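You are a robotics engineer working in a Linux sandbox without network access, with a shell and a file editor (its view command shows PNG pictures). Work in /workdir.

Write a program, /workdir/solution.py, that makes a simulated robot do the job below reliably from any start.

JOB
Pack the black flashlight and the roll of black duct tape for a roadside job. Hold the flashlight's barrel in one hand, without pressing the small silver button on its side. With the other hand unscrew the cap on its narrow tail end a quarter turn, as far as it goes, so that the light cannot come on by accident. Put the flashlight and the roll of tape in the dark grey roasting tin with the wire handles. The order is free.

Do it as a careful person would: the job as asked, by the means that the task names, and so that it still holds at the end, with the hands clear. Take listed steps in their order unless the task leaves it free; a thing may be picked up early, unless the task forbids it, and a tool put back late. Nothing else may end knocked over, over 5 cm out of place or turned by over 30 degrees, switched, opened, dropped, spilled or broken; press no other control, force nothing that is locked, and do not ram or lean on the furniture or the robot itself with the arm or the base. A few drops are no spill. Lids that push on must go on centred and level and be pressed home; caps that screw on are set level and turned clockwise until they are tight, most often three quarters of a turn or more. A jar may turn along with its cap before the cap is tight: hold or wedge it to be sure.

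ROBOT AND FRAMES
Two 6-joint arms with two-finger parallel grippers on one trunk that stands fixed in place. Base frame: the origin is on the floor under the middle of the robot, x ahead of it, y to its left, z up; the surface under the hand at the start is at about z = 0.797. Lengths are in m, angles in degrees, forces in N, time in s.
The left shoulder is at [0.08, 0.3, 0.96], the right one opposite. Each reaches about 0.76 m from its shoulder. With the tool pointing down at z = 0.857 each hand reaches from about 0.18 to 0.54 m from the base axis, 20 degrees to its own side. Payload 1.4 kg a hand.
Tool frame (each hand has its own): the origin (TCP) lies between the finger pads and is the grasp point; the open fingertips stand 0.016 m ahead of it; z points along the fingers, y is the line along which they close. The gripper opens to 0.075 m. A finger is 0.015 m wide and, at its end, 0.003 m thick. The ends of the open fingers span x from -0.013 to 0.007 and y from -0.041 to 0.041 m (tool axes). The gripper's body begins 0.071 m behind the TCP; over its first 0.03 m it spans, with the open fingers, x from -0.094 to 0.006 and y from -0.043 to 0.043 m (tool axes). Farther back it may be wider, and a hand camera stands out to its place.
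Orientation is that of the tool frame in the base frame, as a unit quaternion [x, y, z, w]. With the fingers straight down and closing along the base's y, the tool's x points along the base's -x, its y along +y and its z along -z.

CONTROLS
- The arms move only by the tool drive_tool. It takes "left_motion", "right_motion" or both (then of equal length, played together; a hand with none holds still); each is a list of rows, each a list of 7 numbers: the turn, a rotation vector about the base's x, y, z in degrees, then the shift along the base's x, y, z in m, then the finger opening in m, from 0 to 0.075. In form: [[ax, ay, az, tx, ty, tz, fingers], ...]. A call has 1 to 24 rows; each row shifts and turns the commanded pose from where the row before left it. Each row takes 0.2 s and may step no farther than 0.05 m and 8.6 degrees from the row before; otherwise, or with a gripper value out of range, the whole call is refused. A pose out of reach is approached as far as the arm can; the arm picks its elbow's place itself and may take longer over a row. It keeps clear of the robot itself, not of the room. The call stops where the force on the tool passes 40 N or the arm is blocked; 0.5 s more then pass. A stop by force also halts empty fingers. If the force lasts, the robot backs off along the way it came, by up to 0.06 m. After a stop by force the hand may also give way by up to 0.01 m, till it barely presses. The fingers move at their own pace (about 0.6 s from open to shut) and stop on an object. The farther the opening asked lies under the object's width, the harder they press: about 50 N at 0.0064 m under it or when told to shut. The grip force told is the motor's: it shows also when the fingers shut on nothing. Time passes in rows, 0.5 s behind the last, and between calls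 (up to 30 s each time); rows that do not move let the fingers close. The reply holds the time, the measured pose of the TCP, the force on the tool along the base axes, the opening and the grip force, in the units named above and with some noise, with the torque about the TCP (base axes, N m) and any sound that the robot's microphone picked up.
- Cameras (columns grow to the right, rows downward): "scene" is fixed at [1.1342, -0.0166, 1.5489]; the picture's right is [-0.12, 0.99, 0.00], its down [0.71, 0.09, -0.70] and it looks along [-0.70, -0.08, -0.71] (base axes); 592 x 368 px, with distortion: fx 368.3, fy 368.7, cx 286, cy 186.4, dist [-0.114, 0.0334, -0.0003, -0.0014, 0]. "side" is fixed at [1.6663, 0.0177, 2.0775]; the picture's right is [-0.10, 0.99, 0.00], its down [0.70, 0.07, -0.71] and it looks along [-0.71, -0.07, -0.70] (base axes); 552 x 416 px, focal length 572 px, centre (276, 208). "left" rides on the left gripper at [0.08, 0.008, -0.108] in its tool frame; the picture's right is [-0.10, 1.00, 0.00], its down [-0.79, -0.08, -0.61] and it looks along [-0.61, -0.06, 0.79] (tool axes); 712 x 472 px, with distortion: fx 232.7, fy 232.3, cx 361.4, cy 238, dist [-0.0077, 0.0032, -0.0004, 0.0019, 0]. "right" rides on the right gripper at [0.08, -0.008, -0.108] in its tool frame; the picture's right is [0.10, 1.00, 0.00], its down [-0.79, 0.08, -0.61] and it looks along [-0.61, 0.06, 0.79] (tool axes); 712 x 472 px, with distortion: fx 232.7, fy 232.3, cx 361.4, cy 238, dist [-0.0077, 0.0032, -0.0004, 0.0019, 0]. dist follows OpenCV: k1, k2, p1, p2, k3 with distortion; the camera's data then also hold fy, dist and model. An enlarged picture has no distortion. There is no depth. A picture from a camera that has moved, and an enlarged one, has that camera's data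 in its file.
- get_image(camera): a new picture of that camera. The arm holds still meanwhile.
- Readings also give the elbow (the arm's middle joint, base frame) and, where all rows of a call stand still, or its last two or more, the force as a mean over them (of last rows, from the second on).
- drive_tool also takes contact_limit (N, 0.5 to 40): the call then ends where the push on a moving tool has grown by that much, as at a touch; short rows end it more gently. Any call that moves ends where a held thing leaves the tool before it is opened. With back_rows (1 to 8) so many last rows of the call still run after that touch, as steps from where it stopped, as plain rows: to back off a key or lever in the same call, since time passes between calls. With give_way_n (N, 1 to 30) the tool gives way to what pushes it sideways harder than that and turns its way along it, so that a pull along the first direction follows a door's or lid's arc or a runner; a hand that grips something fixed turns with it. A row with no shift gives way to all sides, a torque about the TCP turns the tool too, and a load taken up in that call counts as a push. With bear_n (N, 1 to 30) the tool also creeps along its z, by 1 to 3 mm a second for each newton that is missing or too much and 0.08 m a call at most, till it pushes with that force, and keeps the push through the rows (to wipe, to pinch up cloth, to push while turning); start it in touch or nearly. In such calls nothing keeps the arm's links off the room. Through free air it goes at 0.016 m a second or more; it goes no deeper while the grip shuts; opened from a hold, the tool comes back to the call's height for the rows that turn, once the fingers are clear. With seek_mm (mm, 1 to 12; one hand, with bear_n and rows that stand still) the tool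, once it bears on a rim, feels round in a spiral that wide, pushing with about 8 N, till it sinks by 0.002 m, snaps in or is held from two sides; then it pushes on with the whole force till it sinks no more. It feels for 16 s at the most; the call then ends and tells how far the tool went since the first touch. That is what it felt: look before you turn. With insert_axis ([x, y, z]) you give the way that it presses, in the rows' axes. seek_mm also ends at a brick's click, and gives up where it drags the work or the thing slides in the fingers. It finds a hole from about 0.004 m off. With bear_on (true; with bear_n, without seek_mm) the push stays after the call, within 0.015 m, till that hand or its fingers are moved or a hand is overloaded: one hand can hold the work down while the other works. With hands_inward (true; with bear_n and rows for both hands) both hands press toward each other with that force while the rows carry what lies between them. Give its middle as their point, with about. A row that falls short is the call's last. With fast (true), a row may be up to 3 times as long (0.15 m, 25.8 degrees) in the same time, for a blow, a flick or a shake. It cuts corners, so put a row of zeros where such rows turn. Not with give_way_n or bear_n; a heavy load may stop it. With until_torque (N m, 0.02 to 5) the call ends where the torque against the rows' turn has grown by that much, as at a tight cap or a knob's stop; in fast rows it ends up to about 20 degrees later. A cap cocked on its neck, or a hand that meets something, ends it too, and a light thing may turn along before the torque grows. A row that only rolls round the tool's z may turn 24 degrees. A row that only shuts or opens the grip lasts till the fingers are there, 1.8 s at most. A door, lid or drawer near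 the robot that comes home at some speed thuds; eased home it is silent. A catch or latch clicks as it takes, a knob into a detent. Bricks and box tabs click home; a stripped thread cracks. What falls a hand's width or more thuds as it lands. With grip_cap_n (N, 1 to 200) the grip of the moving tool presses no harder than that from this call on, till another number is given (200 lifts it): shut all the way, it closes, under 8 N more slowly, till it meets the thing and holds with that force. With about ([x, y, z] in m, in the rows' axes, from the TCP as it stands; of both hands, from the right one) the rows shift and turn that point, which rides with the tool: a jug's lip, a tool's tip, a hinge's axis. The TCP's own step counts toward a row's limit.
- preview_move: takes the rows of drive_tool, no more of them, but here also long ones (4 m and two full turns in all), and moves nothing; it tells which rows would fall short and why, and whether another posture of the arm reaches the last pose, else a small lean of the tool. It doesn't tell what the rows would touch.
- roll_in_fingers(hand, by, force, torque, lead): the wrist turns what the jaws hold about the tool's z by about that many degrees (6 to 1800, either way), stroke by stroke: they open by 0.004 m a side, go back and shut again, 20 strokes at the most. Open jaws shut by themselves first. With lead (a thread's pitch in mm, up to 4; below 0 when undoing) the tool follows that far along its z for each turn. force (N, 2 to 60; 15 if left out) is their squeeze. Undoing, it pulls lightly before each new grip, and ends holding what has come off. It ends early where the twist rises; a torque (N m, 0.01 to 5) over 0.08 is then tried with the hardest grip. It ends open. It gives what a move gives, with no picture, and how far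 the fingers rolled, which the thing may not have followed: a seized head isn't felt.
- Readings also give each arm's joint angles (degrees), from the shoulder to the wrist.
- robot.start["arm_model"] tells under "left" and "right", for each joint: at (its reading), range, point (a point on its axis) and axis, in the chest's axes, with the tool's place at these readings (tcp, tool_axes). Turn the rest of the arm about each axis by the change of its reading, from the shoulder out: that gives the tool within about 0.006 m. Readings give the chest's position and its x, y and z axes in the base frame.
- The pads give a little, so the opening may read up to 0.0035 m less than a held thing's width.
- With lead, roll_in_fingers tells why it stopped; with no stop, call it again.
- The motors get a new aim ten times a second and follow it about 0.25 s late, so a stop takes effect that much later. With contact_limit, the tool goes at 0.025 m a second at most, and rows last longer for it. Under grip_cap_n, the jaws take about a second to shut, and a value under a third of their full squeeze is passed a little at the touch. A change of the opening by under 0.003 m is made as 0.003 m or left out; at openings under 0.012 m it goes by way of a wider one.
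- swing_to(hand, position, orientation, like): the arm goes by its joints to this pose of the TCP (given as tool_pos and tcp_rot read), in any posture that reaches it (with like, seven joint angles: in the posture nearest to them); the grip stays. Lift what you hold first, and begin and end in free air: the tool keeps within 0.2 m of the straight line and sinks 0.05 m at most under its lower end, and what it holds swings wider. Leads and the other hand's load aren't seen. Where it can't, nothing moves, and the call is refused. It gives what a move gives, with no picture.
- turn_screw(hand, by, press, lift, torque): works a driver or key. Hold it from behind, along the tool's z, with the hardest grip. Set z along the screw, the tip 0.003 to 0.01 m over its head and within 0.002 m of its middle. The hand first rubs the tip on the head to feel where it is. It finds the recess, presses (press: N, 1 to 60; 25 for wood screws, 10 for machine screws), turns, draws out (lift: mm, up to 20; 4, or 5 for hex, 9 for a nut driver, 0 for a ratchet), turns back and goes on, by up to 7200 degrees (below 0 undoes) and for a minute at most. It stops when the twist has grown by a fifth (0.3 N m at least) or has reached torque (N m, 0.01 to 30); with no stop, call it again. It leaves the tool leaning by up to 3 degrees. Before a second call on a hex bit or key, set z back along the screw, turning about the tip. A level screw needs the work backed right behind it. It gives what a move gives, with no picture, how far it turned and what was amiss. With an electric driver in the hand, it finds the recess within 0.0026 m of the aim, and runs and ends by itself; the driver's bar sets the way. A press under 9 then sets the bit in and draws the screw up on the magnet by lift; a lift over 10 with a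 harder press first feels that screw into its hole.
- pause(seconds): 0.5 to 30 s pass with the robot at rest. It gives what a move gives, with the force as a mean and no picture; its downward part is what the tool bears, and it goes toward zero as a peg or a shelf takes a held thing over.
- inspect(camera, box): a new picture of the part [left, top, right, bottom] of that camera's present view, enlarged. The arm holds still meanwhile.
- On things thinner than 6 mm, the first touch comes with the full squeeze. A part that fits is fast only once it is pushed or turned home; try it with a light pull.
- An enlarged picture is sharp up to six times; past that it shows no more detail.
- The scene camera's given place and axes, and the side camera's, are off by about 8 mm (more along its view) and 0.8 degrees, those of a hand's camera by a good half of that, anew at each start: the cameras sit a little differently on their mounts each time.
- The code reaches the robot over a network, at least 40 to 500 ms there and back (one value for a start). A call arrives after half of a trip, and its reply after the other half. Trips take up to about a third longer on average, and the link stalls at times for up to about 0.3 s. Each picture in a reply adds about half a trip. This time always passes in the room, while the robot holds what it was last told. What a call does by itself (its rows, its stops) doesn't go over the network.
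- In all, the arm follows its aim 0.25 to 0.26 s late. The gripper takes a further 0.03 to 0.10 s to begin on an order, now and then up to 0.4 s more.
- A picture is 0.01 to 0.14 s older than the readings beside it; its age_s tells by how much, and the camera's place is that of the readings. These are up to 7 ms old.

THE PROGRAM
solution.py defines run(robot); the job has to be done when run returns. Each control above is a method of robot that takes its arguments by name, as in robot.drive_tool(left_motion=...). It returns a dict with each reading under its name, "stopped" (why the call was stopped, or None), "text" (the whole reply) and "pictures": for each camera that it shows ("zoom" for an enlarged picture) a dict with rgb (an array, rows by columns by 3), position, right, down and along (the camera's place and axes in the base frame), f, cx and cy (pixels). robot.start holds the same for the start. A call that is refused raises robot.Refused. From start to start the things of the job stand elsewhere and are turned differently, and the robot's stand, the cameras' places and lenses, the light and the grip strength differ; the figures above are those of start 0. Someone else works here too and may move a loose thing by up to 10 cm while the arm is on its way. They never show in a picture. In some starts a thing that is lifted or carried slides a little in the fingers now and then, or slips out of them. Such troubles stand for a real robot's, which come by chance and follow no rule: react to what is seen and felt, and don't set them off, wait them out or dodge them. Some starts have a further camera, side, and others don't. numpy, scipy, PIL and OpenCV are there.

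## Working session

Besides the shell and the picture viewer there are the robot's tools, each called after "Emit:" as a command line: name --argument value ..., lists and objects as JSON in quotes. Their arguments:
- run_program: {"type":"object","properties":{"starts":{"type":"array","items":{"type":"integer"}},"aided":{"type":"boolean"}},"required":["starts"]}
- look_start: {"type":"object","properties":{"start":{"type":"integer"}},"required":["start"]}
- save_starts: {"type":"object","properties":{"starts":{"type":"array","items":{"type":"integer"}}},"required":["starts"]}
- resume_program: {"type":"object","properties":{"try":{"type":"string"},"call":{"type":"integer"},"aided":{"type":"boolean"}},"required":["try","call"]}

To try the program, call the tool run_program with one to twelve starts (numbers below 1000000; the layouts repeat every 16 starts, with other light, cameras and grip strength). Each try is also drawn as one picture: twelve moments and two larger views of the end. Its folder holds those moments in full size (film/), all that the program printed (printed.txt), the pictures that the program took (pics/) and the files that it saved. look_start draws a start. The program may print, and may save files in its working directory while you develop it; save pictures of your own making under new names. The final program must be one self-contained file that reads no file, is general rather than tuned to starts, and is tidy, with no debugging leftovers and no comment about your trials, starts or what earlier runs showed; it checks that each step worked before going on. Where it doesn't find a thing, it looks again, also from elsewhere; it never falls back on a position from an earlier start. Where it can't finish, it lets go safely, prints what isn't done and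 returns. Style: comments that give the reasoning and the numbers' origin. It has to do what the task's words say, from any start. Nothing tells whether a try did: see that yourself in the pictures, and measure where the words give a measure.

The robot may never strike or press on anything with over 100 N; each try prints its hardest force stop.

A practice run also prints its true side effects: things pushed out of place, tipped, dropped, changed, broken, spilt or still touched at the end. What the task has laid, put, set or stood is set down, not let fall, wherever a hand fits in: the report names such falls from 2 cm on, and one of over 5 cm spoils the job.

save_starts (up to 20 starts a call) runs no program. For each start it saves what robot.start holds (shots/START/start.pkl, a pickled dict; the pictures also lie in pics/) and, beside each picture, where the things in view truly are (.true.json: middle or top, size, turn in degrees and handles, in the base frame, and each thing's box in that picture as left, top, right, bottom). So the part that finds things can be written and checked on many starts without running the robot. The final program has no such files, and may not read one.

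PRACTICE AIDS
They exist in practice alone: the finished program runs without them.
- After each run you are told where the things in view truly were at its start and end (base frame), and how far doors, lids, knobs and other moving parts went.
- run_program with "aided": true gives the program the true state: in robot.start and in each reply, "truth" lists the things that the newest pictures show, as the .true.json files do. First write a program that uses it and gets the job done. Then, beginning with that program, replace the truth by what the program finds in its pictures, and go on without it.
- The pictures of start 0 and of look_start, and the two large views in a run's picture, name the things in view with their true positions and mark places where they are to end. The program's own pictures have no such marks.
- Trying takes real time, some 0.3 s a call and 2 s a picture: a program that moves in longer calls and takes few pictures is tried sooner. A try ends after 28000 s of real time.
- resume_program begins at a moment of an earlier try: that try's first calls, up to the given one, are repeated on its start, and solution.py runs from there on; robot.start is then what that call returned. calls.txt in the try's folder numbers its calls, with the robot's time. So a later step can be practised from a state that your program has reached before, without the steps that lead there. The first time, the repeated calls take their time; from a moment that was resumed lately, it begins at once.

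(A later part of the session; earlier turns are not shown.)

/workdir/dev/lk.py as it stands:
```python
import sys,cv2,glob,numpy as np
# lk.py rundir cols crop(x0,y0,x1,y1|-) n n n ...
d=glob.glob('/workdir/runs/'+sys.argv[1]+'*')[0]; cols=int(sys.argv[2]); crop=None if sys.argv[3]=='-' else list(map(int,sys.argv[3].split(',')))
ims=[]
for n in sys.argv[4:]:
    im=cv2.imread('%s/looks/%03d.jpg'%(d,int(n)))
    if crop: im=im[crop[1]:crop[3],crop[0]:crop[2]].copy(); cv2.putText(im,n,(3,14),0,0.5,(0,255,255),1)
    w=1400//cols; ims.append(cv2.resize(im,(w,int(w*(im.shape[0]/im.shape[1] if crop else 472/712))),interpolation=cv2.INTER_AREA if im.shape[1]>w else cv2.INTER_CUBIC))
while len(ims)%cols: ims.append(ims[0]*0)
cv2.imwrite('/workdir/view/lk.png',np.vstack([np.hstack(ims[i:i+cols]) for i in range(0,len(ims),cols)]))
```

```bash
cd /workdir; grep -v '^  #' runs/016_start13/log.txt | cut -c1-170
```

```text
  find #5 tin q=0.85 3.5s p[ 462 -310  854] h85 true[ 468 -313  822] y-94
  find #5 flashlight q=0.77 6.3s p[447  63 816] h-45 true[472  38 814] cap-0.0
  find #5 tape q=0.81 0.4s p[748  13 854] h0 true[751  13 824] tilt0
  track #0 flashlight q=0.86 0.3s p[481  41 819] h-42 off[ 33.1 -22.1   4.9] rot[-0.1 -1.3  2.7] true[472  38 814] cap-0.0
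  track #0 tin q=0.71 0.2s p[ 468 -310  838] h85 off[ 5.5 -0.2 -9. ] rot[ 1.6  2.2 -0.6] true[ 468 -313  822] y-94
== survey #5
== unscrew #5
-- route flashlight 0.99 left pick direct None
== pick left flashlight  #5
  track #9 flashlight q=0.98 0.3s p[469  37 814] h-43 off[  2.2 -14.9  -0.1] rot[ 0.1 -0.5  2.4] true[472  38 814] cap-0.0
  track #11 flashlight q=0.97 0.3s p[469  38 813] h-42 off[ 0.2  1.1 -0.2] rot[-0.1 -0.2  0.3] true[472  38 814] cap-0.0
  track #15 flashlight q=0.93 0.3s p[471  39 814] h-42 off[1.5 1.2 0.8] rot[-0.  -0.6 -0.1] true[472  38 814] cap-0.0
  track #25 flashlight q=0.80 0.3s p[471  39 852] h-42 off[-0.7  0.9  0.5] rot[0.  1.8 0.4] true[472  36 850] cap0.0
-- route flashlight 1.00 left held direct ('held', array([-24.8,  -0.1,   0.4]), array([-0., -2., -1.]))
  track #28 flashlight q=0.81 0.3s p[424 178 893] h78 off[0.1 0.1 0.9] rot[ 0.   2.  -0.4] true[423 176 887] cap-0.0
  track #31 flashlight q=0.74 0.3s p[411 186 891] h65 off[-12.6   8.3  -2.1] rot[ 0.   5.1 -8.5] true[423 176 887] cap-0.0
  track #32 flashlight q=0.73 0.2s p[411 186 891] h64 off[-0.5 -0.3 -0.2] rot[-0.  -0.4 -0.4] true[423 176 887] cap-0.0
  track #35 flashlight q=0.73 0.3s p[415 166 896] h73 off[  4.4 -19.6   5.4] rot[ 0.2 -6.   3.9] true[423 176 887] cap-0.0
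== recover #35
== survey #37
  find #40 tin q=0.85 3.7s p[ 462 -310  854] h85 true[ 468 -313  822] y-94
  find #40 tape q=0.81 0.5s p[747  13 853] h1 true[751  13 824] tilt0
== unscrew #40
-- route flashlight 1.00 left held direct ('held', array([-24.3,   0.1,  -1.2]), array([-0., -4., -1.]))
  track #43 flashlight q=0.81 0.3s p[433  54 906] h50 off[0.  0.4 0.2] rot[ 0.  -0.2 -0. ] true[432  53 898] cap-0.0
  track #46 flashlight q=0.67 0.3s p[415  55 912] h38 off[-17.3   0.2   5.5] rot[ 0.   2.6 -7.9] true[432  53 898] cap-0.0
  track #47 flashlight q=0.78 0.2s p[418  39 910] h42 off[  3.  -15.8  -1.3] rot[ 0.  -1.1  3. ] true[432  53 898] cap-0.0
  track #50 flashlight q=0.89 0.2s p[419  44 907] h45 off[ 0.7  5.7 -3.2] rot[ 0.1 -2.5  0.9] true[431  53 898] cap-0.0
  track #52 flashlight q=0.97 0.2s p[424  45 904] h46 off[ 4.5  0.3 -3.2] rot[-0.  -0.6  0.2] true[431  53 898] cap-0.0
  track #56 flashlight q=1.00 0.2s p[427  47 901] h46 off[ 3.   1.7 -3. ] rot[-0.  -0.1  0. ] true[431  52 897] cap-0.0
== twist #59
  track #63 flashlight q=0.98 0.2s p[426  51 900] h49 off[-0.6  4.  -0.9] rot[-0.  -1.8  1.6] true[432  53 896] cap61.4
== twist #66
  track #74 flashlight q=0.81 0.2s p[432  58 901] h51 off[0.1 0.3 0.4] rot[ 0.   0.5 -0.1] true[430  56 893] cap90.0
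== survey #74
== pack flashlight #74
-- route flashlight 0.64 left held relay ('held', array([-24.3,  -0. ,  -2.2]), array([-0., -4., -1.]))
== lay left  #74
  track #76 flashlight q=0.80 0.2s p[479  40 859] h60 off[0.3 0.2 0. ] rot[ 0.  -1.6  0. ] true[481  41 855] cap90.0
== release left #84
  track #88 flashlight q=0.98 0.3s p[479  36 814] h60 off[-1.6 -2.7  0.1] rot[-0.2  1.4  0.1] true[481  39 814] cap90.0
-- route flashlight 0.92 right pick direct None
== pick right flashlight  #88
  track #93 flashlight q=0.97 0.3s p[480  37 814] h56 off[1.7 0.7 0.3] rot[ 0.  -0.5 -3.6] true[481  39 814] cap90.0
  track #97 flashlight q=0.92 0.3s p[482  35 814] h56 off[ 1.8 -1.4  0.1] rot[ 0.1 -0.5 -0.2] true[481  39 814] cap90.0
  track #102 flashlight q=0.83 0.3s p[482  35 814] h56 off[ 0.  -0.8 -0.6] rot[0.  0.1 0. ] true[481  39 814] cap90.0
  track #111 flashlight q=0.93 0.2s p[481  36 857] h56 off[-0.6 -1.2  1.2] rot[ 0.   1.8 -0.4] true[482  40 855] cap90.0
-- route flashlight 0.92 right held direct ('held', array([-23.4,  -0. ,   1. ]), array([  0., -17.,   1.]))
== lay right #111
  track #115 flashlight q=0.83 0.2s p[ 486 -384  902] h-45 off[ 0.8  0.1 -3.8] rot[-0.   2.3  0.4] true[ 485 -384  907] cap90.0
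  track #115 tin q=0.98 0.1s p[ 473 -300  852] h85 off[-8.8 22.   5.4] rot[0.9 1.2 0.1] true[ 468 -313  822] y-94
  track #117 flashlight q=0.87 0.2s p[ 473 -359  892] h-44 off[ 0.9 -0.1 -0.9] rot[-0.  -0.2  0.3] true[ 472 -361  898] cap90.0
  track #117 tin q=0.95 0.1s p[ 471 -305  847] h85 off[-2.1 -5.1 -0.3] rot[ 0.5  0.8 -0. ] true[ 468 -313  822] y-94
== release right #132
  track #135 tin q=0.89 0.1s p[ 470 -305  846] h85 off[-0.2 -0.9 -1.4] rot[ 0.7  1.1 -0.1] true[ 468 -313  822] y-93
  track #135 flashlight q=0.70 0.2s p[ 472 -367  817] h-46 off[-0.8  1.4  3.5] rot[-0.   1.2 -0.5] true[ 474 -366  818] cap90.0
== survey #135
== pack tape #135
-- route tape -3.42 left pick direct None
== haul #135
  track #141 tape q=0.99 0.1s p[752  10 850] h2 off[-14.5   8.2   2.9] rot[-2.9  0.5  0.3] true[751  13 824] tilt0
  track #143 tape q=0.96 0.1s p[754  13 850] h2 off[ 1.7  2.6 -0.4] rot[-0.1 -0.1  0.4] true[751  13 824] tilt0
  track #145 tape q=0.96 0.1s p[755  17 849] h2 off[ 0.8  3.7 -0.1] rot[ 0.2  0.7 -0.1] true[751  13 824] tilt0
  track #147 tape q=0.91 0.1s p[750  20 849] h2 off[ 32.6 -11.2  -0.5] rot[ 0.1 -0.3 -0.2] true[747  15 824] tilt0
  track #149 tape q=0.97 0.1s p[737  26 848] h2 off[24.4 -7.6 -0.8] rot[0.2 0.4 0. ] true[734  22 824] tilt0
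  track #151 tape q=0.99 0.1s p[721  34 848] h0 off[21.9 -6.9 -0.5] rot[-0.5 -0.9 -1.1] true[718  30 824] tilt0
  track #153 tape q=0.96 0.1s p[707  40 848] h0 off[23.4 -7.2 -0.1] rot[ 0.1 -0.  -0.2] true[705  36 824] tilt0
  track #155 tape q=0.82 0.1s p[683  49 847] h1 off[13.  -4.3 -0.1] rot[0.1 0.3 1. ] true[681  47 824] tilt0
  track #157 tape q=0.82 0.1s p[664  57 847] h2 off[19.2 -5.9 -0.6] rot[ 0.2 -0.1  0.8] true[663  54 825] tilt0
  track #159 tape q=0.93 0.1s p[633  71 847] h1 off[6.4 0.4 0. ] rot[-0.2 -3.3 -0.9] true[633  67 825] tilt3
  track #161 tape q=0.97 0.1s p[608  78 845] h0 off[13.4 -5.3 -1.5] rot[ 0.1  1.1 -0.8] true[609  76 824] tilt2
  track #163 tape q=0.97 0.1s p[580  88 845] h-1 off[ 9.9 -2.9 -0.2] rot[-0.1  0.6 -1.7] true[581  87 823] tilt2
  track #165 tape q=0.95 0.1s p[552  99 843] h-1 off[ 9.6 -1.5 -2.1] rot[0.4 1.5 0.6] true[553  99 821] tilt0
  track #167 tape q=0.96 0.1s p[527 108 842] h-0 off[13.3 -2.4 -0.9] rot[-0.1  0.3  0.7] true[527 108 822] tilt0
  track #169 tape q=0.96 0.1s p[520 110 842] h-1 off[ 7.6 -0.7 -0.1] rot[ 0.2  0.1 -0.4] true[521 110 821] tilt0
-- route tape 0.81 right pick direct None
== pick right tape  #172
  track #177 tape q=0.94 0.1s p[502 118 847] h3 off[-18.1   8.2  -0.3] rot[1.1 1.  3.9] true[500 119 821] tilt0
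  track #182 tape q=0.96 0.1s p[503 117 847] h3 off[ 1.6 -1.2  0. ] rot[ 0.5 -0.3 -0.3] true[500 119 821] tilt0
  track #188 tape q=0.97 0.1s p[505 116 846] h5 off[ 1.5 -0.9 -1.1] rot[-0.2 -0.1  1.6] true[500 119 821] tilt0
  track #195 tape q=0.99 0.1s p[500 114 884] h4 off[-3.8 -1.6  1.3] rot[ 2.3 -2.  -1. ] true[495 117 858] tilt2
-- route tape 0.84 right held direct ('held', array([ 11.4, -45.9, -15.5]), array([  4., -36.,  15.]))
== lay right #195
  track #199 tape q=0.92 0.1s p[ 480 -249  935] h25 off[-0.1  0.   0.1] rot[-0.  -0.5 -1. ] true[ 479 -252  912] tilt1
  track #199 tin q=0.74 0.1s p[ 471 -313  852] h87 off[ 0.2 -7.6  4.6] rot[-0.5  0.2  1.3] true[ 468 -313  822] y-93
  track #199 flashlight q=0.00 0.0s
== release right #215
  track #218 tin q=0.92 0.1s p[ 467 -297  838] h86 off[-3.9 15.9 -8.7] rot[ 0.7 -1.1 -0.7] true[ 468 -313  822] y-94
  track #218 flashlight q=0.11 0.1s p[ 479 -350  804] h-53 off[9.4 7.1 0.1] rot[ 0.   0.3 -7.8] true[ 474 -366  818] cap90.0
  track #218 tape q=0.86 0.0s p[ 483 -256  849] h26 off[  3.8 -15.4  10.1] rot[ 0.4 -0.5 -0.6] true[ 482 -259  825] tilt0
== check #218
  find #221 tin q=0.85 3.5s p[ 462 -310  854] h85 true[ 468 -313  822] y-94
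  find #221 flashlight q=0.72 6.4s p[ 634 -478  816] h-90 true[ 474 -366  818] cap90.0
  find #221 tape q=0.76 0.4s p[ 477 -256  858] h-0 true[ 482 -259  825] tilt0
== survey #221
== pack flashlight #221
-- route flashlight -2.43 right pick relay None
== recover #221
== survey #221
  find #222 tin q=0.85 3.7s p[ 462 -310  854] h85 true[ 468 -313  822] y-94
  find #222 flashlight q=0.72 6.3s p[ 634 -478  816] h-90 true[ 474 -366  818] cap90.0
== pack flashlight #222
-- route flashlight -2.43 right pick relay None
== recover #222
== survey #222
  find #224 tin q=0.71 4.5s p[ 474 -309  858] h91 true[ 468 -313  822] y-94
  find #224 flashlight q=0.61 11.4s p[ 755 -144  809] h54 true[ 474 -366  818] cap90.0
  find #227 flashlight q=0.47 10.3s p[ 609 -539  811] h-92 true[ 474 -366  818] cap90.0
  find #230 flashlight q=0.58 6.4s p[869 114 802] h1 true[ 474 -366  818] cap90.0
  find #233 flashlight q=0.63 5.7s p[855 181 822] h-99 true[ 474 -366  818] cap90.0
  find #235 flashlight q=0.71 6.1s p[ 636 -162  813] h92 true[ 474 -366  818] cap90.0
== pack flashlight #235
-- route flashlight -2.44 right pick relay None
== recover #235
== survey #235
  find #236 tin q=0.85 3.6s p[ 462 -310  854] h85 true[ 468 -313  822] y-94
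  find #236 flashlight q=0.72 6.2s p[ 634 -478  816] h-90 true[ 474 -366  818] cap90.0
== pack flashlight #236
-- route flashlight -2.43 right pick relay None
== recover #236
== survey #236
  find #237 tin q=0.85 3.4s p[ 462 -310  854] h85 true[ 468 -313  822] y-94
  find #237 flashlight q=0.73 6.2s p[ 634 -478  816] h-90 true[ 474 -366  818] cap90.0
== pack flashlight #237
-- route flashlight -2.43 right pick relay None
== recover #237
== survey #237
  find #239 tin q=0.71 4.0s p[ 479 -317  854] h91 true[ 468 -313  822] y-94
  find #239 flashlight q=0.62 10.4s p[ 774 -168  798] h45 true[ 474 -366  818] cap90.0
  find #242 flashlight q=0.47 9.7s p[ 725 -488  816] h107 true[ 474 -366  818] cap90.0
  find #245 flashlight q=0.61 5.8s p[875 112 802] h1 true[ 474 -366  818] cap90.0
  find #248 flashlight q=0.61 5.6s p[849 177 826] h-103 true[ 474 -366  818] cap90.0
  find #250 flashlight q=0.73 6.0s p[ 634 -478  816] h-90 true[ 474 -366  818] cap90.0
== pack flashlight #250
-- route flashlight -2.41 right pick relay None
== recover #250
```

View /workdir/runs/016_start13/film.png

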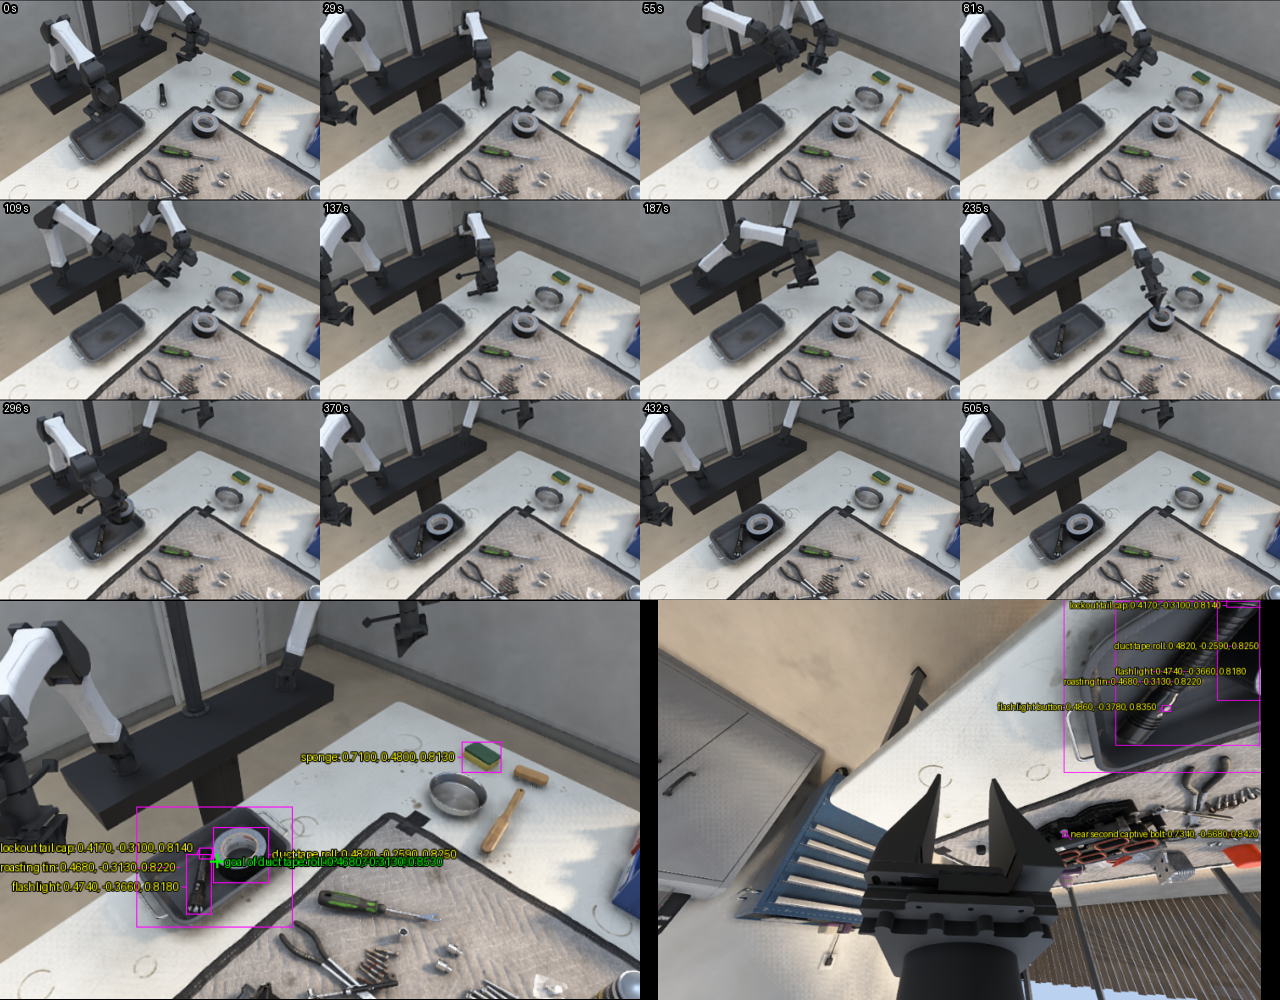

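```bash
cd /workdir && grep -v '^  #' runs/016_start3/log.txt | cut -c1-170 | sed -n '1,200p' | awk '/== pack tape/{f=1} f' | head -70; grep -n 'left the tool' runs/016_start3/log.txt | cut -c1-400
```

```text
== pack tape #124
-- route tape -1.11 left pick direct None
== haul #124
  track #130 tape q=0.91 0.1s p[722  97 863] h-0 off[ 6.4 -9.3 15.8] rot[-3.6 -3.2 -0. ] true[720 100 824] tilt0
  track #132 tape q=0.95 0.1s p[721  94 860] h-1 off[-1.  -3.8 -2.9] rot[ 0.1  0.3 -0.6] true[720 100 824] tilt0
  track #134 tape q=0.87 0.1s p[722  95 863] h-1 off[0.2 1.1 2.7] rot[-0.1 -0.5 -0.6] true[720 100 824] tilt0
  track #136 tape q=0.91 0.1s p[702  99 860] h-0 off[18.6 -7.8 -2.4] rot[0.2 0.2 1.3] true[701 104 824] tilt0
  track #138 tape q=0.95 0.1s p[674 108 858] h-0 off[ 9.8 -3.7 -2.1] rot[ 0.2 -2.9 -0.4] true[674 112 824] tilt3
  track #140 tape q=0.96 0.1s p[646 116 855] h-0 off[ 9.9 -5.2 -2.8] rot[0.3 1.1 0.2] true[645 120 823] tilt2
  track #142 tape q=0.99 0.1s p[613 127 852] h1 off[ 5.1 -2.1 -3.4] rot[0.  1.9 1.1] true[613 131 821] tilt0
  track #144 tape q=0.99 0.1s p[588 136 852] h1 off[12.  -4.3  0. ] rot[-0.1  0.1  0.3] true[587 140 821] tilt0
  track #146 tape q=0.97 0.1s p[559 146 851] h2 off[ 9.5 -2.9 -0.5] rot[ 0.1 -0.1  0.6] true[557 149 821] tilt0
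  track #148 tape q=0.99 0.1s p[539 154 851] h1 off[10.4 -2.8 -0.4] rot[ 0.2  0.2 -0.2] true[538 156 821] tilt0
-- route tape 0.42 left pick relay None
== pick left tape  #151
  track #155 tape q=0.88 0.1s p[531 157 850] h1 off[-8.   3.3  2.7] rot[-2.  -1.4 -0.5] true[530 159 821] tilt0
  track #157 tape q=0.88 0.0s p[530 159 850] h1 off[-0.6  1.7  0.4] rot[-0.2 -0.1  0.1] true[530 159 821] tilt0
  track #162 tape q=0.95 0.0s p[530 160 849] h1 off[-0.4  1.1 -1.4] rot[-0.2  0.2  0.2] true[530 159 821] tilt0
  track #169 tape q=0.95 0.1s p[528 163 863] h0 off[  1.9   1.4 -17.9] rot[-0.4 -1.7 -1.1] true[529 162 834] tilt1
-- route tape 0.43 left held relay ('held', array([-40. ,  25.7,   5.1]), array([ -13.,   -6., -119.]))
== lay left  #169
  track #172 tape q=0.99 0.0s p[481 141 898] h-0 off[-0.1 -0.2 -0.1] rot[ 0.  -0.  -0.4] true[481 143 869] tilt2
== release left #184
  track #187 tape q=0.87 0.0s p[482 136 850] h-1 off[ 0.5 -3.2  3.3] rot[-1.9 -1.2 -0.7] true[483 141 821] tilt0
-- route tape 0.62 right pick direct None
== pick right tape  #187
  track #192 tape q=0.95 0.1s p[483 140 846] h1 off[ 0.5  3.8 -0.7] rot[-0.1  0.5  1.5] true[483 141 821] tilt0
  track #195 tape q=0.99 0.1s p[484 141 847] h1 off[1.  0.5 0.6] rot[-0.  -0.3  0.1] true[483 141 821] tilt0
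  track #199 tape q=0.99 0.1s p[485 140 846] h-1 off[ 1.5 -0.7 -1.3] rot[ 0.   0.1 -1.6] true[483 141 821] tilt0
  track #207 tape q=0.98 0.1s p[480 146 889] h-0 off[-6.7 -0.6  1.6] rot[ 1.3 -1.2  0.5] true[478 146 863] tilt2
-- route tape 0.64 right held direct ('held', array([  1.2, -46.7, -15.7]), array([ -0., -36.,   2.]))
== lay right #207
== recover #209
== survey #209
  find #211 tin q=0.73 3.2s p[ 505 -137  851] h93 true[ 504 -130  822] y93
  find #211 tape q=0.37 0.5s p[ 876 -373  845] h2 true[460  65 850] tilt35
  find #212 tape q=0.27 0.5s p[ 465 -121  848] h-2 true[460  65 850] tilt35
  find #214 tape q=0.42 0.5s p[ 916 -589  863] h0 true[460  65 850] tilt35
  find #217 tape q=0.41 0.5s p[ 794 -320  856] h0 true[460  65 850] tilt35
  find #220 tape q=0.43 0.4s p[ 895 -382  854] h-1 true[460  65 850] tilt35
  find #223 tape q=0.30 0.3s p[ 623 -204  863] h-1 true[460  65 850] tilt35
== recover #223
== survey #223
  find #226 tin q=0.72 4.2s p[ 536 -185  849] h96 true[ 504 -130  822] y93
  find #226 tape q=0.45 0.4s p[ 916 -604  861] h-4 true[460  65 850] tilt35
  find #229 tape q=0.43 0.5s p[ 816 -316  840] h-0 true[460  65 850] tilt35
  find #232 tape q=0.38 0.4s p[ 943 -434  869] h0 true[460  65 850] tilt35
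  find #235 tape q=0.32 0.4s p[ 705 -136  859] h-1 true[460  65 850] tilt35
  find #237 tape q=0.34 0.5s p[450  63 848] h0 true[460  65 850] tilt35
  find #238 tape q=0.26 0.5s p[438  39 848] h0 true[460  65 850] tilt35
== recover #238
== survey #238
  find #239 tin q=0.72 3.1s p[ 505 -137  851] h93 true[ 504 -130  822] y93
  find #239 tape q=0.34 0.5s p[ 876 -373  845] h1 true[460  65 850] tilt35
  find #240 tape q=0.28 0.5s p[436  36 849] h-0 true[460  65 850] tilt35
  find #242 tape q=0.39 0.5s p[738 391 868] h-0 true[460  65 850] tilt35
  find #245 tape q=0.40 0.5s p[ 834 -318  833] h-0 true[460  65 850] tilt35
  find #248 tape q=0.42 0.3s p[ 927 -420  877] h-1 true[460  65 850] tilt35
  find #251 tape q=0.32 0.3s p[ 697 -139  865] h1 true[460  65 850] tilt35
== recover #251
== survey #251
  find #253 tin q=0.73 2.9s p[ 505 -137  851] h93 true[ 504 -130  822] y93
  find #253 tape q=0.34 0.4s p[449  63 848] h0 true[460  65 850] tilt35
  find #254 tape q=0.26 0.5s p[438  36 850] h0 true[460  65 850] tilt35
  find #256 tape q=0.34 0.5s p[767 408 857] h0 true[460  65 850] tilt35
  find #259 tape q=0.45 0.5s p[ 786 -319  863] h1 true[460  65 850] tilt35
  find #262 tape q=0.45 0.3s p[ 895 -372  855] h1 true[460  65 850] tilt35
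  find #265 tape q=0.35 0.3s p[559 -70 821] h1 true[460  65 850] tilt35
== recover #265
== survey #265
246:  #209 304s R 16x d[  55 -302   -4] r[ 7 17 92] -> [517.6 -32.8 953.1] q [ 30  60  21  78  85 -17] F [-1  0  2] w 0.0 38  ["right hand out of reach, approached as far as the arm can: row 8 (row 8: the arm can't take that pose from this posture; short by 0.01 m and 4.0 degrees)", 'stopped in row 8 (right hand): the held thing left the tool; the commanded pose is now the measured one'] 
```

View /workdir/runs/016_start3/film.png

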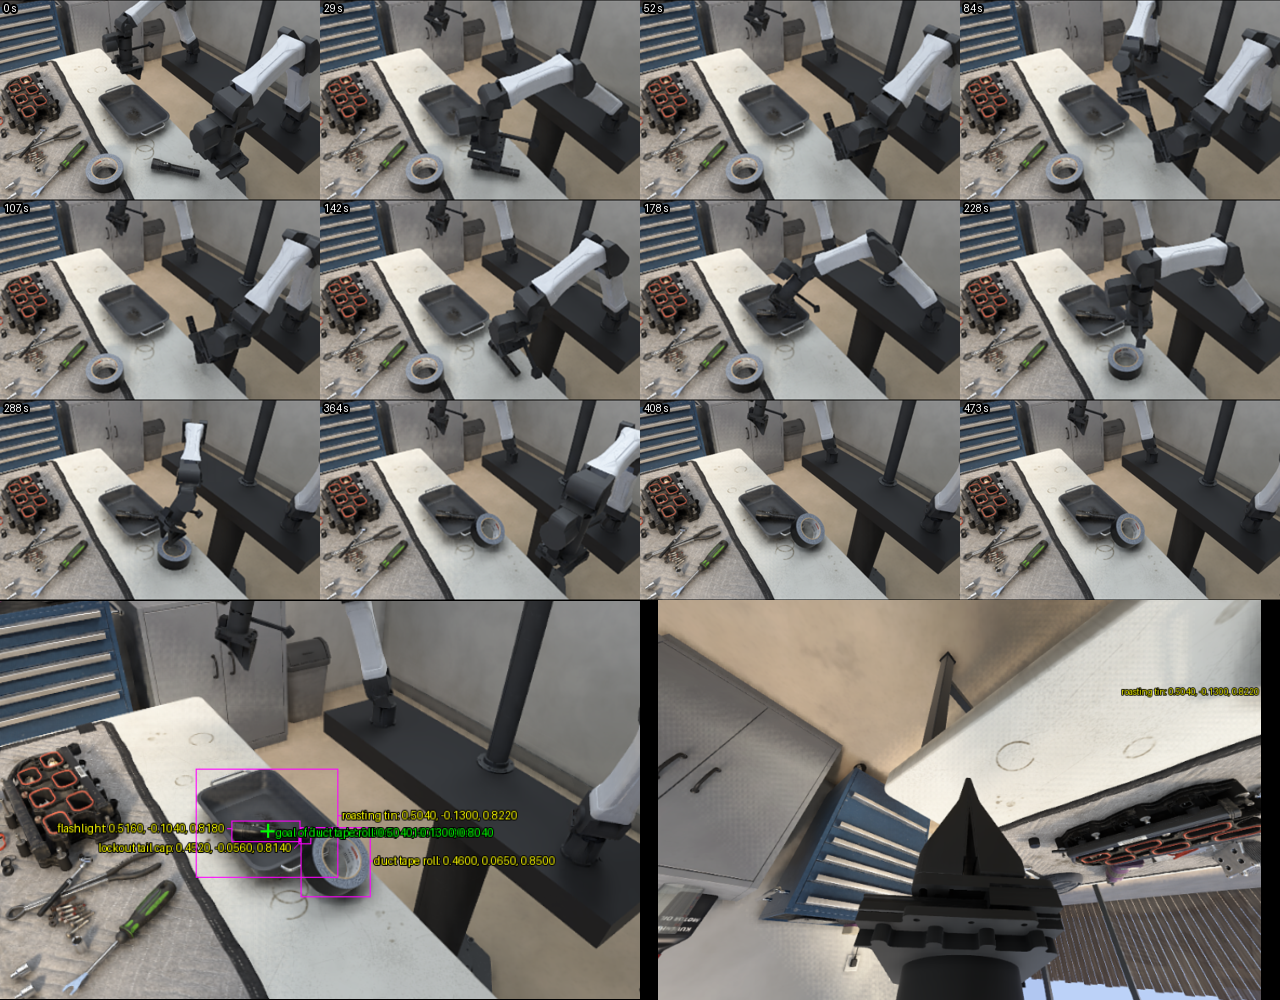

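```bash
cd /workdir && grep -E '^  #(16[3-9]|17[0-1]|20[0-9]) ' runs/016_start3/log.txt | cut -c1-200; cat runs/016_start3/calls.txt | sed -n '205,211p' | cut -c1-200; ls runs/016_start3; python3 dev/lk.py 016_start3 3 - 162 169 172 199 207 237
```

```text
  #163 238s L 1x d[-1  1 -6] r[0 0 0] -> [492.5 186.7 839.2] q [  15   42   79   60   77 -105] F [0 0 3] w 0.0459 0   
  #164 239s L 1x d[ 0  0 -4] r[0 0 0] -> [492.5 186.4 836.9] q [  15   42   80   59   77 -105] F [-1  0  2] w 0.0459 0   
  #165 240s L 1x d[ 0  0 -4] r[0 0 0] -> [491.9 186.9 832.5] q [  15   42   80   58   77 -105] F [ 1 -1  1] w 0.0459 0   
  #166 241s L 1x d[0 0 0] r[0 0 0] -> [490.5 188.  832.5] q [  15   42   80   59   77 -105] F [-2  1  1] w 0.0222 55 {'grip_cap_n': 200.0}  
  #167 243s L 5x d[ 0  0 40] r[0 0 0] -> [483.2 189.9 853.7] q [  15   41   76   65   77 -105] F [-1 -1 -4] w 0.0207 54   
  #168 245s L 4x d[ 7 -2 19] r[-1 -2  0] -> [488.  188.9 865.6] q [  15   40   75   67   77 -105] F [-1  0 -5] w 0.0204 54   
  #170 248s L 1x d[ 0  0 26] r[0 0 0] -> [491.3 188.8 893.5] q [  15   40   69   72   77 -105] F [-1  0 -6] w 0.0204 54   
  #171 249s L 4x d[-51 -23   4] r[3 2 0] -> [440.8 166.4 902.2] q [ 21  31  81  70  79 -99] F [ 1  0 -2] w 0.0204 54   
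  #200 289s R 1x d[ 0  0 -6] r[0 0 0] -> [478.3  93.5 838.6] q [ 48  59  51  43 116  41] F [-2 -2  2] w 0.0455 0   
  #201 290s R 1x d[ 0  0 -4] r[0 0 0] -> [478.8  94.7 836.7] q [ 48  60  51  43 116  41] F [-1  0  1] w 0.0455 0   
  #202 291s R 1x d[ 0 -1 -4] r[0 0 0] -> [478.1  93.1 831. ] q [ 48  60  52  42 116  41] F [0 0 2] w 0.0455 0   
  #203 292s R 1x d[0 0 0] r[0 0 0] -> [480.   97.1 830.6] q [ 48  60  53  40 116  40] F [4 5 2] w 0.0226 54 {'grip_cap_n': 200.0}  
  #204 294s R 5x d[ 0  0 41] r[0 0 0] -> [469.1  82.5 844.9] q [ 48  60  48  50 116  40] F [ 1  2 -4] w 0.0226 54   
  #205 296s R 5x d[11 15 26] r[ 4 -4  0] -> [477.2  94.9 861.2] q [ 48  60  46  49 116  40] F [ 1  1 -4] w 0.0226 54   
  #206 297s R 1x d[ 3  2 10] r[ 1 -1  0] -> [481.5 100.  872.1] q [ 48  59  46  48 116  40] F [ 1  1 -4] w 0.0226 54   
  #208 301s R 4x d[ 0  0 44] r[ 1 -1  0] -> [483.4 101.5 922.3] q [ 48  58  36  56 116  40] F [8 8 0] w 0.0222 54   
  #209 304s R 16x d[  55 -302   -4] r[ 7 17 92] -> [517.6 -32.8 953.1] q [ 30  60  21  78  85 -17] F [-1  0  2] w 0.0 38  ["right hand out of reach, approached as far as the arm can: row 8 (row 8: the
205 296.0 s drive_tool
206 297.0 s drive_tool
207 297.2 s get_image
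208 301.2 s drive_tool
209 303.5 s drive_tool
210 308.1 s drive_tool
211 308.4 s get_image
calls.txt
film
film.png
log.pkl
log.txt
looks
pics
printed.txt
solution.py
```

View /workdir/view/lk.png

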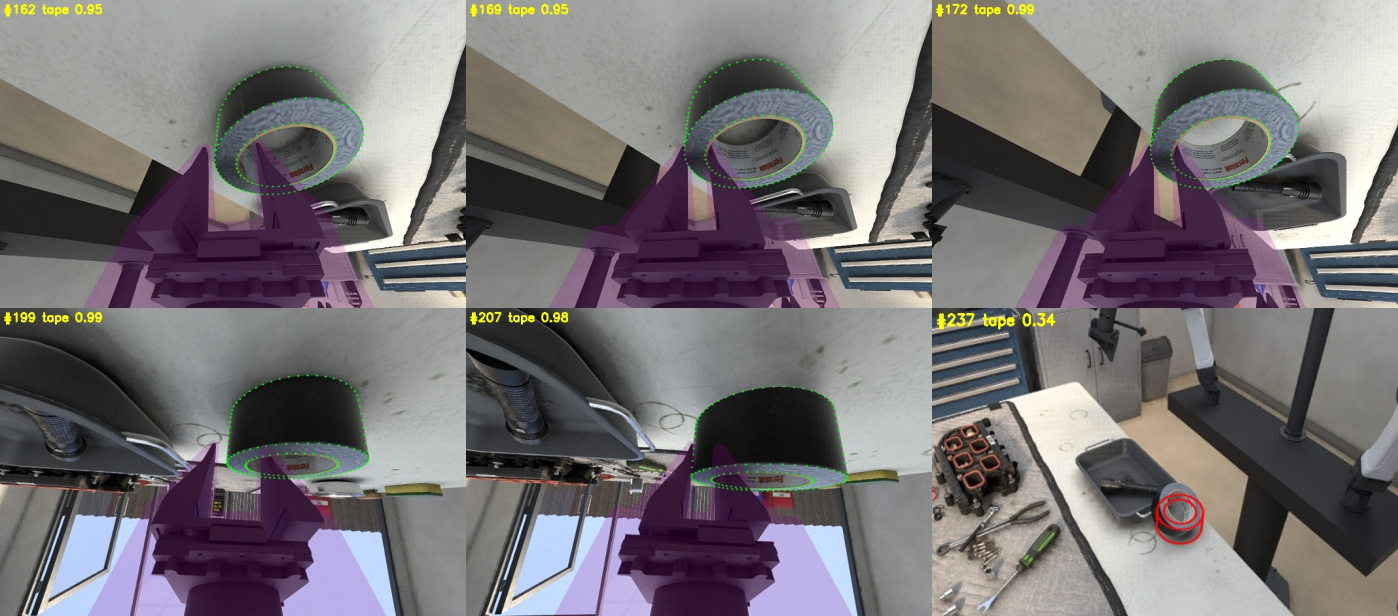

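```bash
cd /workdir && python3 dev/lk.py 016_start13 3 180,40,540,300 31 32 35 46 47 50; python3 - <<'EOF'
import pickle,glob,numpy as np,json
for f in glob.glob('/workdir/runs/*/pics/*zoom*.json')[:2]:
    print(f,open(f).read()[:700])
EOF
```

```text
/workdir/runs/008_start29/pics/007_zoom.json {"position": [1.4805, -0.2542, 1.6933], "right": [0.0689, 0.9976, 0.0], "down": [0.6145, -0.0424, -0.7878], "along": [-0.7859, 0.0543, -0.616], "f": 2480.9, "cx": -112.0, "cy": 76.3, "age_s": 0.097}
/workdir/runs/008_start29/pics/017_zoom.json {"position": [0.3953, 0.1229, 0.9452], "right": [0.7732, 0.6338, 0.0191], "down": [0.412, -0.525, 0.7447], "along": [0.482, -0.568, -0.6671], "f": 405.7, "cx": 359.9, "cy": 312.7, "age_s": 0.038}
```

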